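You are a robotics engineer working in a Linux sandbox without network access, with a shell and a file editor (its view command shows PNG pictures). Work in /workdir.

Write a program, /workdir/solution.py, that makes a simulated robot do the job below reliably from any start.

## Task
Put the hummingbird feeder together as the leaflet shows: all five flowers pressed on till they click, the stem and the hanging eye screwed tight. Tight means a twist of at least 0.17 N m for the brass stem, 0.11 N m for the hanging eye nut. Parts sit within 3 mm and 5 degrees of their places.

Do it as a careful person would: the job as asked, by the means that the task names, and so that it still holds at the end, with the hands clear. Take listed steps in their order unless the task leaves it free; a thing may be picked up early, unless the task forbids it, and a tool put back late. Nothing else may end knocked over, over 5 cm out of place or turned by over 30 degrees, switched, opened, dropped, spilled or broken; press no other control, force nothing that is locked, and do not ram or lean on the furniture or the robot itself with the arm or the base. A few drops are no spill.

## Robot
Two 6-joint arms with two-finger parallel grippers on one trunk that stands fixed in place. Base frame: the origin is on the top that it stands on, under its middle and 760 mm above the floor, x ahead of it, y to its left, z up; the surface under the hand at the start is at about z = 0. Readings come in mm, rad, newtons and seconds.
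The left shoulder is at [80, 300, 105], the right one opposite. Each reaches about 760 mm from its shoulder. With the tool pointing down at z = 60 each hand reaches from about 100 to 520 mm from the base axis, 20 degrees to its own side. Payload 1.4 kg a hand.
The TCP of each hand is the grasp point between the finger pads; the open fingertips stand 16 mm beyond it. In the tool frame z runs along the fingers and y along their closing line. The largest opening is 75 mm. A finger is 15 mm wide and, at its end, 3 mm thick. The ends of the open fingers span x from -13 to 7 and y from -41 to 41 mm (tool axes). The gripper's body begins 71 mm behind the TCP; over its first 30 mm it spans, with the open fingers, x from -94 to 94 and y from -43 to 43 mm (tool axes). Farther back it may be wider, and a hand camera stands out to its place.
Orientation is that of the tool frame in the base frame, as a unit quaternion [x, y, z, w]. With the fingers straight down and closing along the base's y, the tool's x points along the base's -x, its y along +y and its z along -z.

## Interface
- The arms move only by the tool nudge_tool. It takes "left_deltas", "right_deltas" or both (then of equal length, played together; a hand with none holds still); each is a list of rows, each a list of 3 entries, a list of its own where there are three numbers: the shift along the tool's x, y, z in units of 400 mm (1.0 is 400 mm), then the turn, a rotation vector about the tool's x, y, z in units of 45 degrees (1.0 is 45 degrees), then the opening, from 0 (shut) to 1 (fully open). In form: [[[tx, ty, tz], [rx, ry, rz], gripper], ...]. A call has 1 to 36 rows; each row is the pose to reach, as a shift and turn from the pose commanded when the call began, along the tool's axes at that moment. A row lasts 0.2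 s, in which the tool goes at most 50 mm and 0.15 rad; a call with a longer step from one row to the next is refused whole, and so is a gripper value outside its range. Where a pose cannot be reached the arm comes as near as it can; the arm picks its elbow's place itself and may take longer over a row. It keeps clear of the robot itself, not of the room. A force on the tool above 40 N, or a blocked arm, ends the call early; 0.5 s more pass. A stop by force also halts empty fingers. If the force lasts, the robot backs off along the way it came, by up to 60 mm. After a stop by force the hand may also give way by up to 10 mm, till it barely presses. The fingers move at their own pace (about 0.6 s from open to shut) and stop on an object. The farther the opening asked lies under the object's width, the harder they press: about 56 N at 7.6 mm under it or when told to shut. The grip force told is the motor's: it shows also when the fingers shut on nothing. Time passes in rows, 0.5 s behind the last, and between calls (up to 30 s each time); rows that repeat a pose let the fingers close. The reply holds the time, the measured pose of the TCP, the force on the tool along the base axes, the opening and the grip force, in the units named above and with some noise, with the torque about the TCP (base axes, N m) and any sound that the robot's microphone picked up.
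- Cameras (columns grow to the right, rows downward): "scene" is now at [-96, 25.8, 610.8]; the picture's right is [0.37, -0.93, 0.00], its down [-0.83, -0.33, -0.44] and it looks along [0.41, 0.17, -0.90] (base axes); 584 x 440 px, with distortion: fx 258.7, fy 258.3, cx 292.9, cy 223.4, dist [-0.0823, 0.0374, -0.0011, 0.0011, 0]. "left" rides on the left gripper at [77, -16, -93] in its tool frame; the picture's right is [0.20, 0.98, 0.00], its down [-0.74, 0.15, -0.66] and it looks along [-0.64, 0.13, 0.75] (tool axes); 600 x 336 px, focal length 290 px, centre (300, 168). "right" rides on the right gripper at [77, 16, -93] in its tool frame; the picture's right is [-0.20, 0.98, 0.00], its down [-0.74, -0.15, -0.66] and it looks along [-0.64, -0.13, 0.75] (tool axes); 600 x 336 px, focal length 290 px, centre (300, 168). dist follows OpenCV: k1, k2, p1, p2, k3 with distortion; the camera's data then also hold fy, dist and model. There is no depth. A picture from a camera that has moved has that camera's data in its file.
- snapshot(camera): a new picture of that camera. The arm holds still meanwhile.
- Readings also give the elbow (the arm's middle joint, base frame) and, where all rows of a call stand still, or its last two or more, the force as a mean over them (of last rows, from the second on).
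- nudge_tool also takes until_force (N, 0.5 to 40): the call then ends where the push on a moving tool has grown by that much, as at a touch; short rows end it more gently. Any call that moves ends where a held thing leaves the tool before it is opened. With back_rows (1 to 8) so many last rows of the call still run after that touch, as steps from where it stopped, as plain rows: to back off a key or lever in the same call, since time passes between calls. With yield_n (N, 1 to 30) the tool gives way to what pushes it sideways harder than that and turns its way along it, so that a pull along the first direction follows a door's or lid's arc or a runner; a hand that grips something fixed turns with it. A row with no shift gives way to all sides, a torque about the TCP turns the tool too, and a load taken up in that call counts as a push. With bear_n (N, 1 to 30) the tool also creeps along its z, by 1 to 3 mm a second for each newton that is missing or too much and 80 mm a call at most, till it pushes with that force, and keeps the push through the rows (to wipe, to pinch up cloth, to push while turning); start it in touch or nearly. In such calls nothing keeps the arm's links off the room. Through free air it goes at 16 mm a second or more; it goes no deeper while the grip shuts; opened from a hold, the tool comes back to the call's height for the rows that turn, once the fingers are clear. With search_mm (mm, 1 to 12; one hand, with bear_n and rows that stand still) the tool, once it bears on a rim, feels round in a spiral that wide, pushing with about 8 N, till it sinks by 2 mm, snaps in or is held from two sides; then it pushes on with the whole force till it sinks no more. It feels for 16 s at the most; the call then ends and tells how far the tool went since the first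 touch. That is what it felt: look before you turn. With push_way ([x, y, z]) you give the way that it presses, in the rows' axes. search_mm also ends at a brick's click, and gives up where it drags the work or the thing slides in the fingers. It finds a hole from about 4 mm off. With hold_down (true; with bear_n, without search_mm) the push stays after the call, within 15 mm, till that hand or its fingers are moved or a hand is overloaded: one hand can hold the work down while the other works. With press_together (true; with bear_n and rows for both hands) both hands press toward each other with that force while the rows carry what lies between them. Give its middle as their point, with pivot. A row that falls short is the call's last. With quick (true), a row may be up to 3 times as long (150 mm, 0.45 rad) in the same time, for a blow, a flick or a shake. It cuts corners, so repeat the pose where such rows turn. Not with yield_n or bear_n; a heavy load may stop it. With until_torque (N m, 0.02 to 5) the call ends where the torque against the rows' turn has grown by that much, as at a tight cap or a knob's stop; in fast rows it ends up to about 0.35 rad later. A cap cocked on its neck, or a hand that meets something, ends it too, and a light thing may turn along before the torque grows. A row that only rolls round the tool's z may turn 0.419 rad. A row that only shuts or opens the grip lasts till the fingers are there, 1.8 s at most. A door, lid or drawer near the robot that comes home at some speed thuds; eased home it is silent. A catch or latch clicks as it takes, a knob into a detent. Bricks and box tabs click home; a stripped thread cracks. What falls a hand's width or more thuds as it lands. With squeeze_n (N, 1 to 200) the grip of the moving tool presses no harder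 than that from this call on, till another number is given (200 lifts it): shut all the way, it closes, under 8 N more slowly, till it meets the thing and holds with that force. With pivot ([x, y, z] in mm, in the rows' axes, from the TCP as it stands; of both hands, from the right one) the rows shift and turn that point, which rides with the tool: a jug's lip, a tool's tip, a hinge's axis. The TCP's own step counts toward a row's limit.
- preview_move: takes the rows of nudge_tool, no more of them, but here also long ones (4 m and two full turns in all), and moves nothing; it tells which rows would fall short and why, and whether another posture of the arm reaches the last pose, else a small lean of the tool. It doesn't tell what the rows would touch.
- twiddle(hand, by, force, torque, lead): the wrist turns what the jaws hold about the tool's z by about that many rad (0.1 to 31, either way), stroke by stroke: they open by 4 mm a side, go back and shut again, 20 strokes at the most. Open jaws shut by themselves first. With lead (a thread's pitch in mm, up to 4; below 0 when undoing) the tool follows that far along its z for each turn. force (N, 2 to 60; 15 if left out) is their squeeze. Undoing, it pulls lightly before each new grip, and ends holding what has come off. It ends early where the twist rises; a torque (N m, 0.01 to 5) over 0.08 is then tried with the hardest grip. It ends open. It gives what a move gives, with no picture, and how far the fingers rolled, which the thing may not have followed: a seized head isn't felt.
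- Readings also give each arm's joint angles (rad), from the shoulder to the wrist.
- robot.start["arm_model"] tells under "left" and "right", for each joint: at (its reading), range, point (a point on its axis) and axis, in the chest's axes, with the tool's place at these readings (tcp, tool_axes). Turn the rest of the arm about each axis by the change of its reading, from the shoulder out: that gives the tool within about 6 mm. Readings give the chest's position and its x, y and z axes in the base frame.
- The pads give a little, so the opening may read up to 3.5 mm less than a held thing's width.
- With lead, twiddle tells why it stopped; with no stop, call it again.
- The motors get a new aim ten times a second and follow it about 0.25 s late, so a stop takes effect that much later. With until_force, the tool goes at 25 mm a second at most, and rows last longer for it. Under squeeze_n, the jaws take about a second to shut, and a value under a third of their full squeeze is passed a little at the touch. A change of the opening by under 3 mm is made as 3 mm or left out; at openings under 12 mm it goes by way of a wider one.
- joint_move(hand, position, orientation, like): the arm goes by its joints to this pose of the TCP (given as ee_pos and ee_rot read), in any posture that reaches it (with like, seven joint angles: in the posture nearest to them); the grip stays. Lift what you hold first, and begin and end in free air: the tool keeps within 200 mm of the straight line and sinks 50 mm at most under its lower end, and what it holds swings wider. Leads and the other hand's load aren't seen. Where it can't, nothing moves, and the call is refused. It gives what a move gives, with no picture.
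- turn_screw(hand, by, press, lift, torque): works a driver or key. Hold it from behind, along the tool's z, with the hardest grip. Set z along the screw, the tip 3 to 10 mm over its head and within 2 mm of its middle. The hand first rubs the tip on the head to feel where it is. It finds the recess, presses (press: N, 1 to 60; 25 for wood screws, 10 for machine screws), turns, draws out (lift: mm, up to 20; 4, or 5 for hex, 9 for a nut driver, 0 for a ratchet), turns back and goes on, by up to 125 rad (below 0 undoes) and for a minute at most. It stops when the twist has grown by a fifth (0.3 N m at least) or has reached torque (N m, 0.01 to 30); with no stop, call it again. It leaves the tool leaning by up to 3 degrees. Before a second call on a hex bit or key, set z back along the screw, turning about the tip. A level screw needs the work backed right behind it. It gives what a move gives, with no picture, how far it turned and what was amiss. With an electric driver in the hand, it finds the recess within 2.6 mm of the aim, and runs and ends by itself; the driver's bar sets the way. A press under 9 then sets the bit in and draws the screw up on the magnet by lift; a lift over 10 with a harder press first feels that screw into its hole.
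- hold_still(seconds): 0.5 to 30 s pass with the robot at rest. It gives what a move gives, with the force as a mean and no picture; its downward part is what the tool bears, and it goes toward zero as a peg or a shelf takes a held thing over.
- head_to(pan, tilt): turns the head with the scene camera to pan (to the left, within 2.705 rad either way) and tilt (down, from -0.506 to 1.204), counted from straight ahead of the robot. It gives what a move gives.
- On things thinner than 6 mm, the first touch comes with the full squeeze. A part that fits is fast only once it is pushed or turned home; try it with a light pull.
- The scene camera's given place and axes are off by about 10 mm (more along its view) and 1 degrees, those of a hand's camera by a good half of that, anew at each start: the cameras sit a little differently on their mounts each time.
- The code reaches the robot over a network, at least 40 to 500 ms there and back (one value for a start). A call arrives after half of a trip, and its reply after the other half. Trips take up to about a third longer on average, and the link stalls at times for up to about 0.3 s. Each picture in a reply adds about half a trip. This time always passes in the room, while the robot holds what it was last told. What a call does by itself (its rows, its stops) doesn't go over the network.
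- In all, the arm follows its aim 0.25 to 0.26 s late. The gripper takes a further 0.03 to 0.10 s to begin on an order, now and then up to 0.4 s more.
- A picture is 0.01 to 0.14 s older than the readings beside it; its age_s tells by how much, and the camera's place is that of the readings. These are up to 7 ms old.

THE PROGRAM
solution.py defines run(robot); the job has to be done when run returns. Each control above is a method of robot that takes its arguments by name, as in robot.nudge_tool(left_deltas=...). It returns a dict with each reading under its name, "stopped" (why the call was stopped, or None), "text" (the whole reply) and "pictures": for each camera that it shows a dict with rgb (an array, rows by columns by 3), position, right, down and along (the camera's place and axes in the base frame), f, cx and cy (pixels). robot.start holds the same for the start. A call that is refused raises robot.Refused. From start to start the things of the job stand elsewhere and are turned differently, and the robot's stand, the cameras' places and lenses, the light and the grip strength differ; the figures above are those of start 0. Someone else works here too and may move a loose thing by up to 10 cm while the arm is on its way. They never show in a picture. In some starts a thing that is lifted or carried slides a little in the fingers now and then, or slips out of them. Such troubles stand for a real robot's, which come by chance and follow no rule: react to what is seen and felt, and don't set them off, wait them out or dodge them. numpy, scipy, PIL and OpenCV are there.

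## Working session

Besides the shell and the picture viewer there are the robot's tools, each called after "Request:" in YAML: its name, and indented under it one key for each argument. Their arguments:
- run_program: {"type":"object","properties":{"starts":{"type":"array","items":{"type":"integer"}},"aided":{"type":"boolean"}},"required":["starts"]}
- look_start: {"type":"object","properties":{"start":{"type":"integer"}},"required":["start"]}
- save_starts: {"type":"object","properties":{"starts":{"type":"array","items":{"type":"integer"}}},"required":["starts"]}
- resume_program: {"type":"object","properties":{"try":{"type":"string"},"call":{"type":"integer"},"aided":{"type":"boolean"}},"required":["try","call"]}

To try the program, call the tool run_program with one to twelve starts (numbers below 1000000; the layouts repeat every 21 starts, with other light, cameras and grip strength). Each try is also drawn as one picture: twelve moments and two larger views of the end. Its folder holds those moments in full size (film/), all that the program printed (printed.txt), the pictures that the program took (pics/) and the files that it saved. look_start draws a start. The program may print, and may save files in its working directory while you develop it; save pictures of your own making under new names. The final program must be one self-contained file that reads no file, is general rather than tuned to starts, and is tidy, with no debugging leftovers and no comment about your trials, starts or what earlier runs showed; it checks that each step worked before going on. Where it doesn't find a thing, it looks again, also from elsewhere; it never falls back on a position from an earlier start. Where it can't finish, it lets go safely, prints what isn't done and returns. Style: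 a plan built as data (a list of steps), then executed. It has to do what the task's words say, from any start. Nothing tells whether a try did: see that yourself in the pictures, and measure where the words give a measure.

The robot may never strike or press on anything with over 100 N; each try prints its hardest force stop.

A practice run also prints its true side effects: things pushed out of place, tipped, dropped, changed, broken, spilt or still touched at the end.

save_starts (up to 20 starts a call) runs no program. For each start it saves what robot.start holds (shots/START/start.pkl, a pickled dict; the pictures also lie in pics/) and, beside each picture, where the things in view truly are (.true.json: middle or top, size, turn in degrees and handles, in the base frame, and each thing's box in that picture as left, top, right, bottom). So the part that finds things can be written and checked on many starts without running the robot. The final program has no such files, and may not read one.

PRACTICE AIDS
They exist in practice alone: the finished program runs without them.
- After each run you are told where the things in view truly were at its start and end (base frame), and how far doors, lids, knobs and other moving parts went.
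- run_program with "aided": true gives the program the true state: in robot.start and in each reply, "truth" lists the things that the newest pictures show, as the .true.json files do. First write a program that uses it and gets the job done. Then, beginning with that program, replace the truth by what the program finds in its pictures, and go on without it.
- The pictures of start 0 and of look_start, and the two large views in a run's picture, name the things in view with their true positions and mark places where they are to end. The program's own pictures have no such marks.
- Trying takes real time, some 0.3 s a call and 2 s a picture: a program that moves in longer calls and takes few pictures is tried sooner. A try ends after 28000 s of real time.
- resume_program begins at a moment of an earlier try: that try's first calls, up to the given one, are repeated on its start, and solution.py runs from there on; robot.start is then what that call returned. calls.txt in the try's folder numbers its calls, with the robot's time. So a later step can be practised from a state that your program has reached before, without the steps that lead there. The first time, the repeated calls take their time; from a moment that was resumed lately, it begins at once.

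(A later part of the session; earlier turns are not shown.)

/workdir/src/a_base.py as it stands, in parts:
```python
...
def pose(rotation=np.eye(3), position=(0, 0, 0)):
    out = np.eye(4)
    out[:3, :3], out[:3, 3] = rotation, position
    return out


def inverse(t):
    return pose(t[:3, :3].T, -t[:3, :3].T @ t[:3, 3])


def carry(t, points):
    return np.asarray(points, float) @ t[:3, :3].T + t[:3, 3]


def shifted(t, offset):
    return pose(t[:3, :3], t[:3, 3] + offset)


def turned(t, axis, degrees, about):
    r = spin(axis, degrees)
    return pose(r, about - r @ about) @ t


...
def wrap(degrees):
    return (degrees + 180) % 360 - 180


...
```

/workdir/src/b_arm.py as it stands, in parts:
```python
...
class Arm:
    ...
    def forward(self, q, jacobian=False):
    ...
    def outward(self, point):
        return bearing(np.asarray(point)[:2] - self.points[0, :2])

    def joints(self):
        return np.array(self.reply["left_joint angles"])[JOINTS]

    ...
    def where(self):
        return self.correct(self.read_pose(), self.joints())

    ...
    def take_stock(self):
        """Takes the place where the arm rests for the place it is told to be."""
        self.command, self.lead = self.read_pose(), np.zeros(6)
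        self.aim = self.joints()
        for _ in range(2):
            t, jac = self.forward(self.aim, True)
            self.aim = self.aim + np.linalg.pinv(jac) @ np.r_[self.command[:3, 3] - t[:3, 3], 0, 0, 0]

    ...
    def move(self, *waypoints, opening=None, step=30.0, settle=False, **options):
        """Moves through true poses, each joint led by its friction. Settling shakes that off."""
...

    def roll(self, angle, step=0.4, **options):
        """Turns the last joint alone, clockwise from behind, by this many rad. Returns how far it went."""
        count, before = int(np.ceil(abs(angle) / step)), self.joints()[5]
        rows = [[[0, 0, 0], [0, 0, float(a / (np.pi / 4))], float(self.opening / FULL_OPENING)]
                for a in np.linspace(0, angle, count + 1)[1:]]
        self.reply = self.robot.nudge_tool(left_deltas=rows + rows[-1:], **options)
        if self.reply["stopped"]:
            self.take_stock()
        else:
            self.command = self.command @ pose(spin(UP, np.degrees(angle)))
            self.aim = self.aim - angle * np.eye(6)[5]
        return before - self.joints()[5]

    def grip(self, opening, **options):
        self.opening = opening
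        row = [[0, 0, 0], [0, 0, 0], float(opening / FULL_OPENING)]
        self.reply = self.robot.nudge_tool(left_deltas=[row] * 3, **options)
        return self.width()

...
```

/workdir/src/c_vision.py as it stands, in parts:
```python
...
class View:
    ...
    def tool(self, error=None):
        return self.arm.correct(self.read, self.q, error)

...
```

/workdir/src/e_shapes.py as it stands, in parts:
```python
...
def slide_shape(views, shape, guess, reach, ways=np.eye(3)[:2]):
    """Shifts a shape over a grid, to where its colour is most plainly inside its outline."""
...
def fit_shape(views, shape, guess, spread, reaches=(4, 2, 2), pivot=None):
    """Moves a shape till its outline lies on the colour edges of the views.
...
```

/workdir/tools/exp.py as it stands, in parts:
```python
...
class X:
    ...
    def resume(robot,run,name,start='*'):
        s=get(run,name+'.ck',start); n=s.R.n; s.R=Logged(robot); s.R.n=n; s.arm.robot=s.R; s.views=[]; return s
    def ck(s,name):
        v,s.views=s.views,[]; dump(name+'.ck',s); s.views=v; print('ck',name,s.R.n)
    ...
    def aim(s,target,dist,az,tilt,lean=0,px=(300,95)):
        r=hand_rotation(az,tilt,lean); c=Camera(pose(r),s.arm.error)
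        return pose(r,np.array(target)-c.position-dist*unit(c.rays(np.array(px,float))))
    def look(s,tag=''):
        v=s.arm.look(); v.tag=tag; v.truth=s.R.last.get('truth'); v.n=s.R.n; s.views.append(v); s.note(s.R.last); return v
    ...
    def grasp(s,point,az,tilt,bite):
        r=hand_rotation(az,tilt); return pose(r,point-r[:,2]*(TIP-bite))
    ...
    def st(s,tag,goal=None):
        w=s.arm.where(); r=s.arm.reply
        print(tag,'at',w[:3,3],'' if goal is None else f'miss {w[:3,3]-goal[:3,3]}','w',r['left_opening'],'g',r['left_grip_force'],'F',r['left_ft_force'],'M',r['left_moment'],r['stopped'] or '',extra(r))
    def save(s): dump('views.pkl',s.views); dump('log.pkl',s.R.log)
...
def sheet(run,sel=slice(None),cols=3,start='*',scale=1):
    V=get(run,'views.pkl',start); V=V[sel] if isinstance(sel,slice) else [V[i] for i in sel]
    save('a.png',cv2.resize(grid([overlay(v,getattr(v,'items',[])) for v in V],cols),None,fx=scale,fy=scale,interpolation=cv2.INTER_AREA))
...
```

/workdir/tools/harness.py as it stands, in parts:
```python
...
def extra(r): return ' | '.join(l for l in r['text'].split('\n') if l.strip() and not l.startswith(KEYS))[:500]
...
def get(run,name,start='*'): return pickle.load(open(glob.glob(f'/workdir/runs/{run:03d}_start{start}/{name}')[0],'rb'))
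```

Request:
resume_program:
  try: "019_start7"
  call: 196
  aided: true

```text
start 7: the program ran to its end; ended at 574 s after 66 calls; force stops 0; side effects: none; picture: runs/020_start7/film.png
truly, at the start (base frame, mm): feeder basin middle [344.0, -86.0, 35.0], turned -89.0 degrees; feeder cover middle [321.0, 417.0, 15.0], turned -97.0 degrees; ant moat cup middle [400.0, 237.0, 18.0], turned -90.0 degrees; yellow flower port middle [268.0, 262.0, 13.0], turned 0.0 degrees; yellow flower port middle [268.0, 201.0, 13.0], turned 0.0 degrees; yellow flower port middle [268.0, 140.0, 13.0], turned 0.0 degrees; yellow flower port middle [328.0, 262.0, 13.0], turned 0.0 degrees; yellow flower port middle [328.0, 201.0, 13.0], turned 0.0 degrees; brass stem middle [400.0, 142.0, 53.0], turned 0.0 degrees; hanging eye nut middle [330.0, 140.0, 24.0], turned 0.0 degrees; cup of rice middle [340.0, -330.0, 26.0], turned 0.0 degrees; tray of feeder parts middle [340.0, 202.0, 8.0], turned -90.0 degrees; cream jug middle [500.0, -420.0, 73.0], turned -160.0 degrees; hummingbird feeder leaflet middle [589.0, 190.0, 133.0], turned -97.0 degrees; walnut middle [298.0, -459.0, 23.0], turned -150.0 degrees; walnut middle [334.0, -480.0, 23.0], turned 90.0 degrees
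truly, at the end (base frame, mm): feeder cover middle [198.0, -20.0, 43.0], turned 156.0 degrees; yellow flower port middle [147.0, -15.0, 49.0], turned -68.0 degrees; yellow flower port middle [177.0, -66.0, 50.0], turned -62.0 degrees; yellow flower port middle [236.0, -54.0, 49.0], turned -46.0 degrees; yellow flower port middle [242.0, 5.0, 50.0], turned -69.0 degrees; yellow flower port middle [328.0, 201.0, 13.0], turned 0.0 degrees; brass stem middle [199.0, -20.0, 107.0], turned -67.0 degrees; hanging eye nut middle [330.0, 140.0, 24.0], turned 0.0 degrees; cup of rice middle [340.0, -330.0, 26.0], turned 0.0 degrees; cream jug middle [500.0, -420.0, 73.0], turned -160.0 degrees; walnut middle [298.0, -459.0, 23.0], turned -150.0 degrees; walnut middle [334.0, -480.0, 23.0], turned 90.0 degrees; nut bowl middle [310.0, -480.0, 21.0], turned 0.0 degrees; juice glass middle [592.0, -120.0, 54.0], turned -90.0 degrees; tray of feeder parts middle [340.0, 202.0, 8.0], turned -90.0 degrees; citrus press middle [593.0, -120.0, 111.0], turned -90.0 degrees
aw 101.0 tilt 0 [28.0, 58.0]
ck s3 217
4 rolled 3.44 lag 0.134 at [202.4  -23.05 124.64] miss [  2.84 -10.31  -1.47] w 20.9 g 26.1 F [1.8, -2.0, -0.2] M [0.01, -0.02, 0.03]  
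   true stem [196.0, -29.0, 109.0] yaw 143.0 tilt 0 [60.0, 158.0]
   true cover [196.0, -29.0, 43.0] yaw 80.0 tilt 0 [28.0, 58.0]
ck s4 222
5 rolled 3.43 lag 0.147 at [202.23 -16.96 124.76] miss [ 2.67 -4.23 -1.35] w 20.9 g 26.6 F [3.0, -4.6, 0.8] M [-0.12, 0.11, 0.03]  
   true stem [198.0, -20.0, 109.0] yaw -59.0 tilt 0 [60.0, 158.0]
   true cover [198.0, -20.0, 43.0] yaw 74.0 tilt 0 [28.0, 58.0]
ck s5 227
6 rolled 3.43 lag 0.143 at [204.13 -17.6  123.26] miss [ 4.57 -4.87 -2.85] w 20.9 g 26.3 F [2.3, -3.9, -0.6] M [-0.2, -0.03, 0.06]  
   true stem [200.0, -21.0, 108.0] yaw 90.0 tilt 0 [59.0, 157.0]
   true cover [200.0, -20.0, 43.0] yaw 67.0 tilt 0 [28.0, 58.0]
ck s6 232
7 rolled 3.43 lag 0.138 at [202.11 -23.43 124.3 ] miss [  2.56 -10.7   -1.81] w 21.3 g 26.4 F [2.1, -5.0, 1.3] M [0.16, 0.02, 0.07]  
   true stem [194.0, -28.0, 107.0] yaw -120.0 tilt 0 [58.0, 156.0]
   true cover [195.0, -28.0, 43.0] yaw 46.0 tilt 0 [28.0, 58.0]
ck s7 237
8 rolled 3.43 lag 0.148 at [199.73 -17.12 124.64] miss [ 0.17 -4.39 -1.47] w 20.5 g 32.0 F [2.0, -6.0, 1.7] M [0.03, 0.13, 0.15]  
   true stem [197.0, -20.0, 107.0] yaw 49.0 tilt 0 [58.0, 156.0]
   true cover [197.0, -20.0, 43.0] yaw -89.0 tilt 0 [28.0, 58.0]
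ck s8 242
9 rolled 3.43 lag 0.148 at [200.15 -18.12 125.06] miss [ 0.6  -5.39 -1.05] w 20.9 g 26.0 F [3.4, -7.0, 1.7] M [0.13, 0.07, 0.15]  
   true stem [194.0, -21.0, 107.0] yaw -159.0 tilt 0 [58.0, 156.0]
   true cover [195.0, -21.0, 43.0] yaw 64.0 tilt 0 [28.0, 58.0]
ck s9 247
10 rolled 3.42 lag 0.150 at [199.75 -16.62 123.92] miss [ 0.19 -3.89 -2.18] w 20.5 g 26.7 F [1.2, -4.0, 2.2] M [0.03, 0.12, 0.16]  
   true stem [198.0, -19.0, 107.0] yaw -8.0 tilt 0 [58.0, 156.0]
   true cover [197.0, -19.0, 43.0] yaw -145.0 tilt 0 [28.0, 58.0]
ck s10 252
11 rolled 3.42 lag 0.152 at [199.68 -17.31 124.03] miss [ 0.12 -4.58 -2.08] w 20.9 g 26.5 F [0.2, -0.2, -0.4] M [-0.08, 0.07, 0.24]  
   true stem [193.0, -21.0, 107.0] yaw 143.0 tilt 0 [58.0, 156.0]
   true cover [194.0, -21.0, 43.0] yaw 6.0 tilt 0 [28.0, 58.0]
ck s11 257
12 rolled 3.42 lag 0.152 at [199.07 -17.53 123.43] miss [-0.49 -4.8  -2.68] w 20.5 g 26.0 F [1.4, -2.3, -0.6] M [-0.06, 0.05, 0.1]  
   true stem [199.0, -20.0, 107.0] yaw -67.0 tilt 0 [58.0, 156.0]
   true cover [198.0, -20.0, 43.0] yaw 156.0 tilt 0 [28.0, 58.0]
ck s12 262
```

```bash
cd /workdir; cut -c1-260 runs/020*/printed.txt | paste - - - - | head -0; head -24 runs/020*/printed.txt | cut -c1-250
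```

```text
shut at [197.94 -14.34 123.93] miss [-1.62 -1.61 -2.18] w 20.9 g 25.6 F [2.1, -3.7, 0.3] M [0.11, 0.01, -0.11]  
0 rolled 3.43 lag 0.143 at [203.04 -14.34 123.64] miss [ 3.48 -1.61 -2.47] w 20.9 g 25.7 F [1.0, -4.1, 1.0] M [-0.12, -0.04, 0.09]  
   true stem [199.0, -16.0, 112.0] yaw -96.0 tilt 0 [63.0, 161.0]
   true cover [199.0, -16.0, 43.0] yaw 146.0 tilt 0 [28.0, 58.0]
ck s0 202
shut at [198.27 -13.83 123.24] miss [-1.29 -1.1  -2.87] w 20.5 g 26.4 F [2.5, -3.2, 1.1] M [-0.01, -0.03, -0.07]  
1 rolled 3.43 lag 0.143 at [201.94 -21.03 123.18] miss [ 2.38 -8.3  -2.93] w 20.5 g 26.2 F [2.8, -2.1, 0.6] M [0.12, 0.09, 0.08]  
   true stem [195.0, -25.0, 111.0] yaw 53.0 tilt 0 [62.0, 160.0]
   true cover [195.0, -25.0, 43.0] yaw 119.0 tilt 0 [28.0, 58.0]
ck s1 207
2 rolled 3.43 lag 0.148 at [199.94 -15.55 124.63] miss [ 0.39 -2.82 -1.48] w 20.9 g 26.0 F [2.0, -5.3, -0.7] M [-0.04, 0.1, 0.04]  
   true stem [196.0, -18.0, 111.0] yaw -155.0 tilt 0 [62.0, 160.0]
   true cover [196.0, -18.0, 43.0] yaw 114.0 tilt 0 [28.0, 58.0]
ck s2 212
3 rolled 3.42 lag 0.148 at [202.65 -17.85 123.07] miss [ 3.09 -5.11 -3.04] w 20.9 g 25.9 F [2.8, -4.1, 0.0] M [-0.18, 0.07, 0.07]  
   true stem [199.0, -20.0, 110.0] yaw -6.0 tilt 0 [61.0, 159.0]
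   true cover [199.0, -20.0, 43.0] yaw 101.0 tilt 0 [28.0, 58.0]
ck s3 217
4 rolled 3.44 lag 0.134 at [202.4  -23.05 124.64] miss [  2.84 -10.31  -1.47] w 20.9 g 26.1 F [1.8, -2.0, -0.2] M [0.01, -0.02, 0.03]  
   true stem [196.0, -29.0, 109.0] yaw 143.0 tilt 0 [60.0, 158.0]
   true cover [196.0, -29.0, 43.0] yaw 80.0 tilt 0 [28.0, 58.0]
ck s4 222
5 rolled 3.43 lag 0.147 at [202.23 -16.96 124.76] miss [ 2.67 -4.23 -1.35] w 20.9 g 26.6 F [3.0, -4.6, 0.8] M [-0.12, 0.11, 0.03]  
   true stem [198.0, -20.0, 109.0] yaw -59.0 tilt 0 [60.0, 158.0]
```

```bash
cd /workdir; cat > solution.py <<'E'
import sys; sys.path.insert(0,'/workdir/tools')
from exp import *
def run(robot):
    x=X.resume(robot,20,'s12')
    try: main(x)
    finally: x.save()
def yaws(x):
    x.look(); d={t['name'].split()[-1]:t for t in x.views[-1].truth}; x.views.pop()
    return 'stem %d cover %d rel %d'%(d['stem']['yaw'],d['cover']['yaw'],wrap(d['stem']['yaw']-d['cover']['yaw']))+str(d['stem']['centre'])
def main(x):
    arm=x.arm; T=arm.where()
    for k in range(3):
        arm.roll(arm.aim[5]-0.8); arm.grip(0,squeeze_n=30); arm.roll(1.57); x.st('c',T); arm.grip(34); print(yaws(x))
    arm.roll(arm.aim[5]-0.8); arm.take_stock(); T=arm.where(); arm.grip(0,squeeze_n=200); x.st('shut',T)
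    for d in (10,20,26): arm.move(shifted(T,-d*UP),step=4); x.st(f'down{d}',T)
    x.ck('pressed')
    for k in range(22):
        arm.roll(0.02 if k<12 else 0.05); r=arm.reply; print(k,'lag %.3f'%(arm.joints()[5]-arm.aim[5]),'q %.3f'%arm.joints()[5],r['left_moment'],r['left_ft_force'][2],yaws(x),extra(r))
E
```

```text
(no output)
```

Request:
resume_program:
  try: "020_start7"
  call: 262
  aided: true

```text
start 7: the program ran to its end; ended at 626 s after 64 calls; force stops 0; side effects: hf stem is still touched; picture: runs/021_start7/film.png
truly, at the start (base frame, mm): feeder basin middle [344.0, -86.0, 35.0], turned -89.0 degrees; feeder cover middle [321.0, 417.0, 15.0], turned -97.0 degrees; ant moat cup middle [400.0, 237.0, 18.0], turned -90.0 degrees; yellow flower port middle [268.0, 262.0, 13.0], turned 0.0 degrees; yellow flower port middle [268.0, 201.0, 13.0], turned 0.0 degrees; yellow flower port middle [268.0, 140.0, 13.0], turned 0.0 degrees; yellow flower port middle [328.0, 262.0, 13.0], turned 0.0 degrees; yellow flower port middle [328.0, 201.0, 13.0], turned 0.0 degrees; brass stem middle [400.0, 142.0, 53.0], turned 0.0 degrees; hanging eye nut middle [330.0, 140.0, 24.0], turned 0.0 degrees; cup of rice middle [340.0, -330.0, 26.0], turned 0.0 degrees; tray of feeder parts middle [340.0, 202.0, 8.0], turned -90.0 degrees; cream jug middle [500.0, -420.0, 73.0], turned -160.0 degrees; hummingbird feeder leaflet middle [589.0, 190.0, 133.0], turned -97.0 degrees; walnut middle [298.0, -459.0, 23.0], turned -150.0 degrees; walnut middle [334.0, -480.0, 23.0], turned 90.0 degrees
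truly, at the end (base frame, mm): feeder cover middle [199.0, -18.0, 43.0], turned -134.0 degrees; ant moat cup middle [400.0, 237.0, 18.0], turned -90.0 degrees; yellow flower port middle [176.0, -64.0, 49.0], turned 2.0 degrees; yellow flower port middle [235.0, -53.0, 50.0], turned 9.0 degrees; yellow flower port middle [244.0, 6.0, 49.0], turned 24.0 degrees; yellow flower port middle [189.0, 33.0, 50.0], turned 1.0 degrees; yellow flower port middle [328.0, 201.0, 13.0], turned 0.0 degrees; brass stem middle [199.0, -18.0, 107.0], turned -5.0 degrees; hanging eye nut middle [330.0, 140.0, 24.0], turned 0.0 degrees; cup of rice middle [340.0, -330.0, 26.0], turned 0.0 degrees; cream jug middle [500.0, -420.0, 73.0], turned -160.0 degrees; walnut middle [298.0, -459.0, 23.0], turned -150.0 degrees; walnut middle [334.0, -480.0, 23.0], turned 90.0 degrees; nut bowl middle [310.0, -480.0, 21.0], turned 0.0 degrees; juice glass middle [592.0, -120.0, 54.0], turned -90.0 degrees; tray of feeder parts middle [340.0, 202.0, 8.0], turned -90.0 degrees
  -0.98  0.07] w 20.5 g 53.9 F [0.9, -5.5, 0.4] M [-0.04, 0.08, -0.06]  
down10 at [195.91 -15.24 122.33] miss [-0.1  -0.73 -0.29] w 20.5 g 53.9 F [2.5, -9.2, 6.8] M [0.38, -0.13, -0.05]  
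down20 at [195.53 -15.64 121.23] miss [-0.48 -1.14 -1.38] w 20.5 g 53.8 F [1.6, -5.6, 11.0] M [0.35, -0.2, -0.05]  
down26 at [195.51 -15.76 120.84] miss [-0.5  -1.25 -1.78] w 20.5 g 54.3 F [1.4, -6.0, 14.2] M [0.43, -0.22, -0.06]  
ck pressed 282
0 lag 0.027 q 0.719 [0.32, -0.23, 0.06] 13.8 stem 28 cover -109 rel 137[198.0, -22.0, 107.0] 
1 lag 0.045 q 0.717 [0.43, -0.25, 0.23] 13.2 stem 28 cover -109 rel 137[198.0, -22.0, 107.0] 
2 lag 0.055 q 0.707 [0.41, -0.2, 0.24] 12.1 stem 28 cover -109 rel 137[197.0, -22.0, 107.0] 
3 lag 0.056 q 0.688 [0.15, -0.33, 0.3] 10.1 stem 27 cover -109 rel 136[197.0, -21.0, 107.0] 
4 lag 0.062 q 0.674 [0.3, -0.16, 0.28] 10.1 stem 26 cover -109 rel 135[197.0, -21.0, 107.0] 
5 lag 0.066 q 0.658 [0.14, -0.14, 0.32] 10.0 stem 25 cover -110 rel 135[197.0, -21.0, 107.0] 
6 lag 0.070 q 0.642 [0.06, -0.31, 0.39] 8.8 stem 24 cover -110 rel 134[197.0, -21.0, 107.0] 
7 lag 0.071 q 0.623 [0.27, -0.13, 0.39] 9.7 stem 23 cover -110 rel 133[197.0, -20.0, 107.0] 
8 lag 0.082 q 0.614 [0.13, -0.18, 0.42] 8.6 stem 22 cover -110 rel 132[197.0, -20.0, 107.0] 
9 lag 0.081 q 0.593 [0.04, -0.23, 0.44] 8.8 stem 21 cover -111 rel 132[197.0, -20.0, 107.0] 
10 lag 0.084 q 0.576 [0.17, -0.13, 0.41] 9.7 stem 20 cover -111 rel 131[197.0, -20.0, 107.0] 
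11 lag 0.083 q 0.555 [0.09, -0.13, 0.42] 10.1 stem 19 cover -112 rel 131[197.0, -20.0, 107.0] 
12 lag 0.088 q 0.510 [-0.06, -0.13, 0.42] 9.5 stem 16 cover -115 rel 131[198.0, -19.0, 107.0] 
13 lag 0.097 q 0.469 [0.22, -0.19, 0.46] 11.2 stem 14 cover -116 rel 130[198.0, -18.0, 107.0] 
14 lag 0.100 q 0.422 [-0.12, -0.14, 0.43] 8.3 stem 11 cover -118 rel 129[198.0, -18.0, 107.0] 
15 lag 0.105 q 0.377 [0.03, -0.11, 0.48] 10.2 stem 9 cover -120 rel 129[198.0, -18.0, 107.0] 
16 lag 0.104 q 0.326 [-0.1, -0.07, 0.43] 10.0 stem 6 cover -123 rel 129[198.0, -17.0, 107.0] 
17 lag 0.112 q 0.284 [-0.03, 0.02, 0.41] 8.9 stem 3 cover -126 rel 129[198.0, -17.0, 107.0] 
18 lag 0.115 q 0.237 [-0.15, 0.01, 0.43] 9.1 stem 1 cover -128 rel 129[198.0, -17.0, 107.0] 
19 lag 0.122 q 0.194 [-0.11, 0.0, 0.41] 9.1 stem -2 cover -131 rel 129[199.0, -17.0, 107.0] 
20 lag 0.130 q 0.152 [-0.12, -0.04, 0.42] 7.9 stem -4 cover -133 rel 129[199.0, -17.0, 107.0] 
21 lag 0.140 q 0.112 [-0.08, -0.03, 0.4] 8.0 stem -5 cover -134 rel 129[199.0, -18.0, 107.0]
```

```bash
cd /workdir; head -12 runs/021*/printed.txt | cut -c1-250
```

```text
c at [202.3  -16.36 122.83] miss [ 2.74  1.39 -0.29] w 20.9 g 26.3 F [2.7, -5.0, -1.4] M [0.03, -0.02, 0.15]  
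stem -155 cover 68 rel 137[197.0, -26.0, 107.0]
c at [200.69 -14.87 121.51] miss [ 1.14  2.88 -1.62] w 20.9 g 27.0 F [-0.7, 0.2, -0.3] M [-0.13, -0.19, 0.17]  
stem 117 cover -20 rel 137[195.0, -26.0, 107.0]
c at [200.78 -16.48 123.02] miss [ 1.23  1.26 -0.11] w 20.9 g 25.7 F [2.6, -5.9, 2.2] M [0.1, 0.1, 0.1]  
stem 29 cover -108 rel 137[195.0, -26.0, 107.0]
shut at [195.8  -15.49 122.69] miss [-0.2  -0.98  0.07] w 20.5 g 53.9 F [0.9, -5.5, 0.4] M [-0.04, 0.08, -0.06]  
down10 at [195.91 -15.24 122.33] miss [-0.1  -0.73 -0.29] w 20.5 g 53.9 F [2.5, -9.2, 6.8] M [0.38, -0.13, -0.05]  
down20 at [195.53 -15.64 121.23] miss [-0.48 -1.14 -1.38] w 20.5 g 53.8 F [1.6, -5.6, 11.0] M [0.35, -0.2, -0.05]  
down26 at [195.51 -15.76 120.84] miss [-0.5  -1.25 -1.78] w 20.5 g 54.3 F [1.4, -6.0, 14.2] M [0.43, -0.22, -0.06]  
ck pressed 282
0 lag 0.027 q 0.719 [0.32, -0.23, 0.06] 13.8 stem 28 cover -109 rel 137[198.0, -22.0, 107.0] 
```

```bash
cd /workdir; cat > /tmp/t.py <<'E'
import sys; sys.path.insert(0,'/workdir/tools')
from exp import *
x=get(20,'s12.ck'); arm=x.arm
print('j7 point in tool',carry(inverse(arm.home),arm.points[5]),'axis',arm.home[:3,:3].T@arm.axes[5]); print(arm.error)
np.set_printoptions(precision=3)
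for e in get(21,'log.pkl')[:18]:
    r=e['r']
    if e['name']!='snapshot': q=np.array(r['left_joint angles']); print(e['n'],q[JOINTS],r['left_ee_pos'],arm.forward(q[JOINTS])[:3,3].round(1),r['left_opening'],r['left_ft_force'])
print(arm.command[:3,3],arm.aim)
E
python /tmp/t.py
```

```text
j7 point in tool [ -43.97   -0.07 -131.05] axis [ 0.  0. -1.]
[ 0.23 -0.22 -0.29  1.13 -2.46  0.58  1.85 -0.95  3.16  0.42 -0.6   0.05]
263 [1.075 0.407 1.347 1.403 1.548 0.712] [193.2, -14.0, 122.9] [192.7 -13.8 122.8] 33.4 [-0.4, -1.7, 0.5]
264 [1.075 0.398 1.358 1.393 1.545 0.714] [192.7, -14.3, 123.1] [192.2 -13.9 123. ] 20.9 [1.8, -2.9, 0.3]
265 [ 1.229  0.412  1.333  1.398  1.548 -0.667] [196.7, -14.8, 122.4] [196.8 -14.8 122.7] 20.9 [2.7, -5.0, -1.4]
266 [ 1.227  0.414  1.333  1.395  1.548 -0.665] [197.7, -15.1, 121.9] [197.6 -15.2 122. ] 33.8 [0.0, -0.4, 0.1]
268 [1.079 0.408 1.351 1.4   1.545 0.712] [191.4, -15.1, 121.8] [191.  -14.4 121.6] 33.8 [-1.6, -0.2, -1.3]
269 [1.077 0.403 1.354 1.389 1.538 0.716] [191.7, -16.8, 122.1] [191.4 -16.5 122.4] 20.9 [1.7, -4.8, 1.3]
270 [ 1.23   0.408  1.344  1.396  1.545 -0.663] [195.1, -13.3, 121.1] [195.1 -13.1 121.5] 20.9 [-0.7, 0.2, -0.3]
271 [ 1.232  0.408  1.344  1.398  1.548 -0.668] [195.3, -13.0, 121.6] [195.  -12.8 121.6] 33.8 [1.9, -0.9, 0.3]
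273 [1.08  0.407 1.346 1.401 1.541 0.716] [190.4, -15.6, 123.2] [190.4 -15.8 123.1] 33.8 [0.1, -4.2, 1.3]
274 [1.08  0.407 1.346 1.395 1.538 0.719] [190.5, -17.5, 123.0] [190.6 -17.4 123. ] 20.9 [0.1, -3.4, -0.4]
275 [ 1.232  0.412  1.335  1.398  1.545 -0.665] [195.2, -14.9, 122.6] [195.1 -14.9 122.2] 20.9 [2.6, -5.9, 2.2]
276 [ 1.229  0.412  1.335  1.398  1.543 -0.663] [195.5, -14.8, 122.2] [195.7 -14.6 122.2] 33.8 [0.6, -0.3, 0.5]
278 [1.08  0.41  1.34  1.405 1.545 0.712] [191.4, -15.9, 123.3] [191.3 -15.7 123.5] 33.8 [2.2, -4.8, 1.9]
279 [1.079 0.41  1.34  1.401 1.541 0.716] [191.2, -16.9, 123.4] [191.4 -16.9 123.5] 20.5 [0.9, -5.5, 0.4]
280 [1.079 0.377 1.384 1.36  1.541 0.717] [191.3, -16.6, 123.0] [191.  -16.3 123.1] 20.5 [2.5, -9.2, 6.8]
[194.  -12.9 126.3] [ 1.151  0.444  1.276  1.423  1.552 -1.85 ]
```

```bash
cd /workdir; python - <<'E'
s=open('src/b_arm.py').read()
a=s.index('    def roll('); b=s.index('    def grip(self, opening')
open('src/b_arm.py','w').write(s[:a]+s[b:])
E
cat >> tools/exp.py <<'E'
def truths(x):
    x.look(); d={t['name'].split()[-1]:t for t in x.views[-1].truth}; x.views.pop(); return d
def measure(x,name,guess,spread=(3,3,2,0,0,0),reach=10,tag=''):
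    v=x.look(tag); S=slide_shape([v],SHAPES[name],guess,reach) if reach else guess; S,sup,n=fit_shape([v],SHAPES[name],S,spread); v.items=[(name,S)]; v.sup=sup; return S
E
cat > solution.py <<'E'
import sys; sys.path.insert(0,'/workdir/tools')
from exp import *
def run(robot):
    x=X.resume(robot,20,'s12'); x.arm.take_stock()
    try: main(x)
    finally: x.save()
def yaws(x):
    d=truths(x); return 'stem %d cover %d rel %d'%(d['stem']['yaw'],d['cover']['yaw'],wrap(d['stem']['yaw']-d['cover']['yaw']))+str(d['stem']['centre'])
def main(x):
    arm=x.arm; c=np.array([202,-17,60.]); az=arm.outward(c); w=arm.where(); arm.grip(45)
    arm.move(*[turned(w,UP,a,c) for a in (30,60,90,120,140)])
    for it in range(2):
        S=measure(x,'stem',pose(np.eye(3),c)); c=S[:3,3]; T=x.grasp(c+57.5*UP,az+40,0,12); arm.move(T,settle=True); print(c)
    x.ck('ready')
    for a in (-10,-20,-25,-30,-33): arm.move(turned(T,UP,a/3,c),step=4); print('free',arm.reply['left_moment'],arm.reply['left_ft_force'])
    T=turned(T,UP,-11,c)
    arm.grip(0,squeeze_n=200); x.st('shut',T)
    for d in (20,45): arm.move(shifted(T,-d*UP),step=4); x.st(f'down{d}',T)
    T=shifted(T,-45*UP)
    for k in range(1,19):
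        arm.move(turned(T,UP,-3*k,c)); r=arm.reply; print(k,'lag %.3f'%(arm.joints()[5]-arm.aim[5]),r['left_moment'],r['left_ft_force'],yaws(x),extra(r))
E
```

```text
(no output)
```

Request:
resume_program:
  try: "020_start7"
  call: 262
  aided: true

```text
start 7: the program ran to its end; ended at 620 s after 50 calls; force stops 0; side effects: hf stem is still touched; picture: runs/022_start7/film.png
truly, at the start (base frame, mm): feeder basin middle [344.0, -86.0, 35.0], turned -89.0 degrees; feeder cover middle [321.0, 417.0, 15.0], turned -97.0 degrees; ant moat cup middle [400.0, 237.0, 18.0], turned -90.0 degrees; yellow flower port middle [268.0, 262.0, 13.0], turned 0.0 degrees; yellow flower port middle [268.0, 201.0, 13.0], turned 0.0 degrees; yellow flower port middle [268.0, 140.0, 13.0], turned 0.0 degrees; yellow flower port middle [328.0, 262.0, 13.0], turned 0.0 degrees; yellow flower port middle [328.0, 201.0, 13.0], turned 0.0 degrees; brass stem middle [400.0, 142.0, 53.0], turned 0.0 degrees; hanging eye nut middle [330.0, 140.0, 24.0], turned 0.0 degrees; cup of rice middle [340.0, -330.0, 26.0], turned 0.0 degrees; tray of feeder parts middle [340.0, 202.0, 8.0], turned -90.0 degrees; cream jug middle [500.0, -420.0, 73.0], turned -160.0 degrees; hummingbird feeder leaflet middle [589.0, 190.0, 133.0], turned -97.0 degrees; walnut middle [298.0, -459.0, 23.0], turned -150.0 degrees; walnut middle [334.0, -480.0, 23.0], turned 90.0 degrees
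truly, at the end (base frame, mm): feeder cover middle [198.0, -23.0, 43.0], turned 146.0 degrees; yellow flower port middle [149.0, -8.0, 49.0], turned -78.0 degrees; yellow flower port middle [169.0, -65.0, 50.0], turned -72.0 degrees; yellow flower port middle [229.0, -63.0, 49.0], turned -56.0 degrees; yellow flower port middle [246.0, -6.0, 50.0], turned -79.0 degrees; yellow flower port middle [328.0, 201.0, 13.0], turned 0.0 degrees; brass stem middle [198.0, -23.0, 107.0], turned -91.0 degrees; hanging eye nut middle [330.0, 140.0, 24.0], turned 0.0 degrees; cup of rice middle [340.0, -330.0, 26.0], turned 0.0 degrees; cream jug middle [500.0, -420.0, 73.0], turned -160.0 degrees; walnut middle [298.0, -459.0, 23.0], turned -150.0 degrees; walnut middle [334.0, -480.0, 23.0], turned 90.0 degrees; nut bowl middle [310.0, -480.0, 21.0], turned 0.0 degrees; walnut middle [298.0, -501.0, 23.0], turned -30.0 degrees; juice glass middle [592.0, -120.0, 54.0], turned -90.0 degrees; tray of feeder parts middle [340.0, 202.0, 8.0], turned -90.0 degrees
[202.35 -15.84  60.1 ]
[201.91 -16.36  60.07]
ck ready 268
free [-0.01, -0.07, 0.03] [-2.3, 5.7, -2.7]
free [0.01, -0.02, 0.05] [-1.4, 5.8, -2.3]
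free [0.01, -0.01, 0.04] [-1.2, 4.4, -1.6]
free [-0.01, 0.06, 0.05] [0.3, 1.3, -0.5]
free [0.01, -0.01, 0.08] [-0.3, 3.8, -1.3]
shut at [200.1  -16.67 121.92] miss [-1.81 -0.31  1.75] w 20.5 g 53.5 F [-1.5, 3.3, 0.6] M [-0.22, 0.06, 0.08]  
down20 at [199.99 -17.09 120.86] miss [-1.92 -0.72  0.69] w 20.5 g 53.9 F [2.9, -5.3, 12.7] M [0.18, -0.07, 0.03]  
down45 at [200.04 -16.95 118.91] miss [-1.87 -0.59 -1.25] w 20.5 g 54.5 F [2.1, -1.7, 24.0] M [0.23, -0.2, 0.06]  
1 lag 0.024 [0.25, -0.2, 0.24] [-1.3, 3.5, 18.8] stem -68 cover 156 rel 136[199.0, -20.0, 107.0] 
2 lag 0.036 [0.2, -0.15, 0.33] [2.1, -1.0, 21.3] stem -70 cover 156 rel 134[199.0, -20.0, 107.0] 
3 lag 0.040 [0.27, -0.19, 0.33] [0.0, 3.1, 18.5] stem -70 cover 156 rel 134[199.0, -20.0, 107.0] 
4 lag 0.041 [0.39, -0.25, 0.34] [-0.4, 2.0, 20.2] stem -71 cover 156 rel 133[199.0, -20.0, 107.0] 
5 lag 0.047 [-0.27, -0.2, 0.54] [-2.1, 6.1, 17.4] stem -73 cover 156 rel 131[199.0, -20.0, 107.0] 
6 lag 0.059 [0.25, -0.15, 0.52] [-1.2, 2.8, 19.0] stem -75 cover 156 rel 129[199.0, -20.0, 107.0] 
7 lag 0.065 [0.24, -0.13, 0.62] [0.8, -0.2, 20.5] stem -77 cover 156 rel 127[199.0, -20.0, 107.0] 
8 lag 0.039 [0.08, -0.07, 0.36] [0.0, 2.1, 19.3] stem -77 cover 155 rel 128[199.0, -20.0, 107.0] 
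9 lag 0.050 [0.12, -0.06, 0.43] [-0.5, 2.2, 19.1] stem -78 cover 155 rel 127[199.0, -20.0, 107.0] 
10 lag 0.055 [0.12, -0.05, 0.49] [-0.3, 2.3, 20.1] stem -78 cover 155 rel 127[199.0, -20.0, 107.0] 
11 lag 0.070 [0.14, 0.05, 0.6] [0.8, -0.3, 22.0] stem -78 cover 155 rel 127[199.0, -20.0, 107.0] 
12 lag 0.071 [0.0, 0.01, 0.64] [1.2, 0.0, 22.4] stem -80 cover 155 rel 125[199.0, -20.0, 107.0] 
13 lag 0.079 [0.1, 0.11, 0.67] [2.4, -1.2, 20.7] stem -81 cover 155 rel 124[199.0, -20.0, 107.0] 
14 lag 0.070 [0.07, 0.08, 0.61] [1.4, -1.6, 21.4] stem -84 cover 152 rel 124[199.0, -21.0, 107.0] 
15 lag 0.072 [-0.04, 0.06, 0.69] [0.8, -0.1, 21.5] stem -86 cover 151 rel 123[199.0, -21.0, 107.0] 
16 lag 0.074 [0.08, 0.15, 0.81] [0.5, -1.7, 20.5] stem -88 cover 149 rel 123[199.0, -22.0, 107.0] 
17 lag 0.058 [-0.16, -0.01, 0.48] [0.3, -0.9, 21.1] stem -91 cover 146 rel 123[198.0, -23.0, 107.0] 
18 lag 0.053 [0.02, -0.12, 0.45] [-1.4, -1.6, 20.7] stem -91 cover 146 rel 123[198.0, -23.0, 107.0]
```

```bash
cd /workdir; head -12 runs/022*/printed.txt | cut -c1-250
```

```text
[202.35 -15.84  60.1 ]
[201.91 -16.36  60.07]
ck ready 268
free [-0.01, -0.07, 0.03] [-2.3, 5.7, -2.7]
free [0.01, -0.02, 0.05] [-1.4, 5.8, -2.3]
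free [0.01, -0.01, 0.04] [-1.2, 4.4, -1.6]
free [-0.01, 0.06, 0.05] [0.3, 1.3, -0.5]
free [0.01, -0.01, 0.08] [-0.3, 3.8, -1.3]
shut at [200.1  -16.67 121.92] miss [-1.81 -0.31  1.75] w 20.5 g 53.5 F [-1.5, 3.3, 0.6] M [-0.22, 0.06, 0.08]  
down20 at [199.99 -17.09 120.86] miss [-1.92 -0.72  0.69] w 20.5 g 53.9 F [2.9, -5.3, 12.7] M [0.18, -0.07, 0.03]  
down45 at [200.04 -16.95 118.91] miss [-1.87 -0.59 -1.25] w 20.5 g 54.5 F [2.1, -1.7, 24.0] M [0.23, -0.2, 0.06]  
1 lag 0.024 [0.25, -0.2, 0.24] [-1.3, 3.5, 18.8] stem -68 cover 156 rel 136[199.0, -20.0, 107.0] 
```

```bash
cd /workdir; cat >> tools/exp.py <<'E'
def in_hand(x,name,H,pivot,tag=''):
    v=x.look(tag); w=v.tool(); S=slide_shape([v],SHAPES[name],w@H,6,w[:3,:3].T[:2]); S,sup,n=fit_shape([v],SHAPES[name],S,[2,2,2,3,3,10 if name=='nut' else 0],pivot=carry(S,pivot*UP)); v.items=[(name,S)]; v.sup=sup
    return inverse(w)@S,S,v
def tline(v,*names):
    return ' '.join(f"{t['name'].split()[-1]} {t['centre']} t{t['tilt']} y{t['yaw']} z{t['foot_top_z'][0]}" for n in names for t in v.truth if t['name'].endswith(n))
E
cat > solution.py <<'E'
import sys; sys.path.insert(0,'/workdir/tools')
from exp import *
def run(robot):
    x=X.resume(robot,22,'ready'); x.arm.take_stock()
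    try: main(x)
    finally: x.save()
def main(x):
    arm=x.arm; c=np.array([201.9,-16.4,0]); azw=arm.outward(c); TILT=12; w=arm.where()
    arm.move(x.grasp(c+175*UP,azw+40,14,6),x.grasp(c+175*UP,azw,14,6),opening=75,settle=True); S=measure(x,'stem',pose(np.eye(3),c+58*UP)); print(S[:3,3],x.views[-1].sup)
    p=np.r_[400,237,4]+x.off; az=arm.outward(p); G=x.grasp(p+20*UP,az,TILT,6)
    arm.move(x.grasp(np.array([270,200,160.]),az,14,6),shifted(G,[-15,0,45]),settle=True)
    S=measure(x,'cup',pose(np.eye(3),p),(3,3,0,0,0,0)); print(S[:3,3]-x.off,x.views[-1].sup)
    G=x.grasp(S[:3,3]+19*UP,az,TILT,6); arm.move(shifted(G,15*UP),G,step=10); x.st('at',G); arm.grip(0,squeeze_n=15); x.st('shut',G); H=inverse(G)@S
    g=x.grasp(c+(156+19)*UP,azw,TILT,6)
    arm.move(shifted(G,60*UP),x.grasp(np.array([270,200,160.]),az,TILT,6),x.grasp(np.array([230,100,185.]),-50,TILT,6),shifted(g,8*UP),step=20,settle=True)
    for it in range(3):
        H,S,v=in_hand(x,'cup',H,19); B,sup,n=fit_shape([v],SHAPES['stem'],pose(np.eye(3),c+58*UP),[3,3,0,0,0,0]); w=v.tool()
        print('cup',S[:3,3]-c,S[:3,2],'%.2f'%v.sup,'in tool',carry(H,19*UP),'stem',B[:3,3]-c,sup,tline(v,'cup','stem'))
        g=pose(w[:3,:3],w[:3,3]+c+156*UP-S[:3,3])
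        if it<2: arm.move(shifted(g,4*UP),settle=True)
    x.d.update(g=g,c=c,H=H); x.ck('cup_over')
    for dx,dy in ((0,0),(2,0),(-2,0),(0,3),(0,-3),(4,0),(-4,0)):
        t=shifted(g,[dx,dy,0]); arm.move(shifted(t,4*UP),step=5,settle=True); a=tline(x.look(),'moat cup'); x.views.pop()
        arm.move(shifted(t,-8*UP),step=1.5); x.st(f' {dx},{dy}',g); print('    ',a,'->',tline(x.look(),'moat cup','stem'))
        arm.move(shifted(t,6*UP),step=3)
E
```

```text
(no output)
```

Request:
resume_program:
  try: "022_start7"
  call: 268
  aided: true

```text
start 7: the program ran to its end; ended at 686 s after 48 calls; force stops 0; side effects: hf moat is still touched; picture: runs/023_start7/film.png
truly, at the start (base frame, mm): feeder basin middle [344.0, -86.0, 35.0], turned -89.0 degrees; feeder cover middle [321.0, 417.0, 15.0], turned -97.0 degrees; ant moat cup middle [400.0, 237.0, 18.0], turned -90.0 degrees; yellow flower port middle [268.0, 262.0, 13.0], turned 0.0 degrees; yellow flower port middle [268.0, 201.0, 13.0], turned 0.0 degrees; yellow flower port middle [268.0, 140.0, 13.0], turned 0.0 degrees; yellow flower port middle [328.0, 262.0, 13.0], turned 0.0 degrees; yellow flower port middle [328.0, 201.0, 13.0], turned 0.0 degrees; brass stem middle [400.0, 142.0, 53.0], turned 0.0 degrees; hanging eye nut middle [330.0, 140.0, 24.0], turned 0.0 degrees; cup of rice middle [340.0, -330.0, 26.0], turned 0.0 degrees; tray of feeder parts middle [340.0, 202.0, 8.0], turned -90.0 degrees; cream jug middle [500.0, -420.0, 73.0], turned -160.0 degrees; hummingbird feeder leaflet middle [589.0, 190.0, 133.0], turned -97.0 degrees; walnut middle [298.0, -459.0, 23.0], turned -150.0 degrees; walnut middle [334.0, -480.0, 23.0], turned 90.0 degrees
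truly, at the end (base frame, mm): feeder cover middle [198.0, -20.0, 43.0], turned 156.0 degrees; ant moat cup middle [193.0, -21.0, 177.0], turned -145.0 degrees; yellow flower port middle [147.0, -15.0, 49.0], turned -68.0 degrees; yellow flower port middle [177.0, -66.0, 50.0], turned -62.0 degrees; yellow flower port middle [236.0, -54.0, 49.0], turned -46.0 degrees; yellow flower port middle [242.0, 5.0, 50.0], turned -69.0 degrees; yellow flower port middle [328.0, 201.0, 13.0], turned 0.0 degrees; brass stem middle [199.0, -20.0, 107.0], turned -67.0 degrees; hanging eye nut middle [330.0, 140.0, 24.0], turned 0.0 degrees; cup of rice middle [340.0, -330.0, 26.0], turned 0.0 degrees; cream jug middle [500.0, -420.0, 73.0], turned -160.0 degrees; walnut middle [298.0, -459.0, 23.0], turned -150.0 degrees; walnut middle [334.0, -480.0, 23.0], turned 90.0 degrees; nut bowl middle [310.0, -480.0, 21.0], turned 0.0 degrees; juice glass middle [592.0, -120.0, 54.0], turned -90.0 degrees; citrus press middle [593.0, -120.0, 111.0], turned -90.0 degrees
miss [-1.    1.86 -0.72] w 44.8 g 14.1 F [-1.1, -0.3, 0.3] M [0.0, -0.01, -0.01]  
cup [  1.26  -0.41 162.39] [-0.06 -0.07  1.  ] 0.81 in tool [-2.4   0.    9.57] stem [ 0.67 -1.41 58.  ] 0.45517241379310347 cup [198.0, -23.0, 175.0] t1 y-145.0 z161.0 stem [199.0, -20.0, 107.0] t0 y-67.0 z58.0
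cup [ -0.14   0.79 158.53] [-0.07 -0.07  1.  ] 0.79 in tool [-2.59  0.14  9.99] stem [ 0.03 -1.53 58.  ] 0.38926174496644295 cup [197.0, -21.0, 172.0] t1 y-145.0 z157.0 stem [199.0, -20.0, 107.0] t0 y-67.0 z58.0
cup [ -0.15   1.21 160.15] [-0.07 -0.06  1.  ] 0.79 in tool [-2.71  0.17 10.26] stem [-0.08 -1.64 58.  ] 0.4489795918367347 cup [197.0, -20.0, 174.0] t1 y-145.0 z159.0 stem [199.0, -20.0, 107.0] t0 y-67.0 z58.0
ck cup_over 281
 0,0 at [198.91 -13.11 185.13] miss [0.48 0.18 0.69] w 44.8 g 13.9 F [0.1, -4.8, 7.1] M [0.12, -0.01, -0.04]  
     cup [196.0, -21.0, 171.0] t1 y-146.0 z156.0 -> cup [196.0, -21.0, 170.0] t1 y-145.0 z156.0 stem [199.0, -20.0, 107.0] t0 y-67.0 z58.0
 2,0 at [200.43 -14.11 173.09] miss [  1.99  -0.82 -11.35] w 44.8 g 13.2 F [2.4, -4.2, 1.1] M [-0.03, 0.06, 0.04]  
     cup [198.0, -20.0, 175.0] t0 y-145.0 z161.0 -> cup [199.0, -21.0, 157.0] t1 y-145.0 z143.0 stem [199.0, -20.0, 107.0] t0 y-67.0 z58.0
 -2,0 at [197.09 -13.33 185.03] miss [-1.34 -0.04  0.59] w 44.8 g 13.4 F [1.3, -4.3, 7.0] M [0.12, -0.06, -0.02]  
     cup [195.0, -21.0, 172.0] t1 y-145.0 z158.0 -> cup [195.0, -21.0, 170.0] t1 y-145.0 z156.0 stem [199.0, -20.0, 107.0] t0 y-67.0 z58.0
 0,3 at [198.01 -10.11 185.11] miss [-0.43  3.19  0.68] w 44.8 g 13.9 F [1.3, -2.3, 6.5] M [0.07, 0.0, 0.0]  
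     cup [197.0, -17.0, 171.0] t1 y-145.0 z157.0 -> cup [197.0, -17.0, 170.0] t1 y-145.0 z156.0 stem [199.0, -20.0, 107.0] t0 y-67.0 z58.0
 0,-3 at [198.91 -16.34 185.11] miss [ 0.47 -3.04  0.67] w 44.8 g 13.3 F [1.4, -4.1, 6.7] M [0.09, -0.03, -0.05]  
     cup [197.0, -24.0, 173.0] t1 y-145.0 z159.0 -> cup [197.0, -24.0, 170.0] t1 y-145.0 z156.0 stem [199.0, -20.0, 107.0] t0 y-67.0 z58.0
 4,0 at [202.2  -13.4  176.67] miss [ 3.77 -0.11 -7.77] w 44.8 g 13.8 F [1.9, -4.9, 2.3] M [0.03, 0.05, 0.01]  
     cup [199.0, -21.0, 172.0] t1 y-145.0 z158.0 -> cup [200.0, -21.0, 161.0] t1 y-145.0 z146.0 stem [199.0, -20.0, 107.0] t0 y-67.0 z58.0
 -4,0 at [193.61 -13.16 185.12] miss [-4.83  0.13  0.68] w 44.8 g 13.2 F [2.3, -3.5, 6.2] M [0.09, 0.03, -0.01]  
     cup [193.0, -20.0, 174.0] t1 y-145.0 z160.0 -> cup [192.0, -20.0, 170.0] t1 y-145.0 z156.0 stem [199.0, -20.0, 107.0] t0 y-67.0 z58.0
```

```bash
cd /workdir; head -9 runs/023*/printed.txt | cut -c1-290; python -c "
import sys; sys.path.insert(0,'tools')
from exp import *
sheet(23,[0,1,4,5],2)"
```

```text
[202.33 -16.63  59.15] 0.5394736842105263
[401.54 237.78   4.  ] 0.8166666666666667
at at [398.71 244.44  32.79] miss [-0.98  1.85  1.38] w 74.5 g 0.0 F [-0.1, -0.7, 2.0] M [0.03, 0.03, 0.04]  
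shut at [398.68 244.44  30.69] miss [-1.    1.86 -0.72] w 44.8 g 14.1 F [-1.1, -0.3, 0.3] M [0.0, -0.01, -0.01]  
cup [  1.26  -0.41 162.39] [-0.06 -0.07  1.  ] 0.81 in tool [-2.4   0.    9.57] stem [ 0.67 -1.41 58.  ] 0.45517241379310347 cup [198.0, -23.0, 175.0] t1 y-145.0 z161.0 stem [199.0, -20.0, 107.0] t0 y-67.0 z58.0
cup [ -0.14   0.79 158.53] [-0.07 -0.07  1.  ] 0.79 in tool [-2.59  0.14  9.99] stem [ 0.03 -1.53 58.  ] 0.38926174496644295 cup [197.0, -21.0, 172.0] t1 y-145.0 z157.0 stem [199.0, -20.0, 107.0] t0 y-67.0 z58.0
cup [ -0.15   1.21 160.15] [-0.07 -0.06  1.  ] 0.79 in tool [-2.71  0.17 10.26] stem [-0.08 -1.64 58.  ] 0.4489795918367347 cup [197.0, -20.0, 174.0] t1 y-145.0 z159.0 stem [199.0, -20.0, 107.0] t0 y-67.0 z58.0
ck cup_over 281
 0,0 at [198.91 -13.11 185.13] miss [0.48 0.18 0.69] w 44.8 g 13.9 F [0.1, -4.8, 7.1] M [0.12, -0.01, -0.04]  
```

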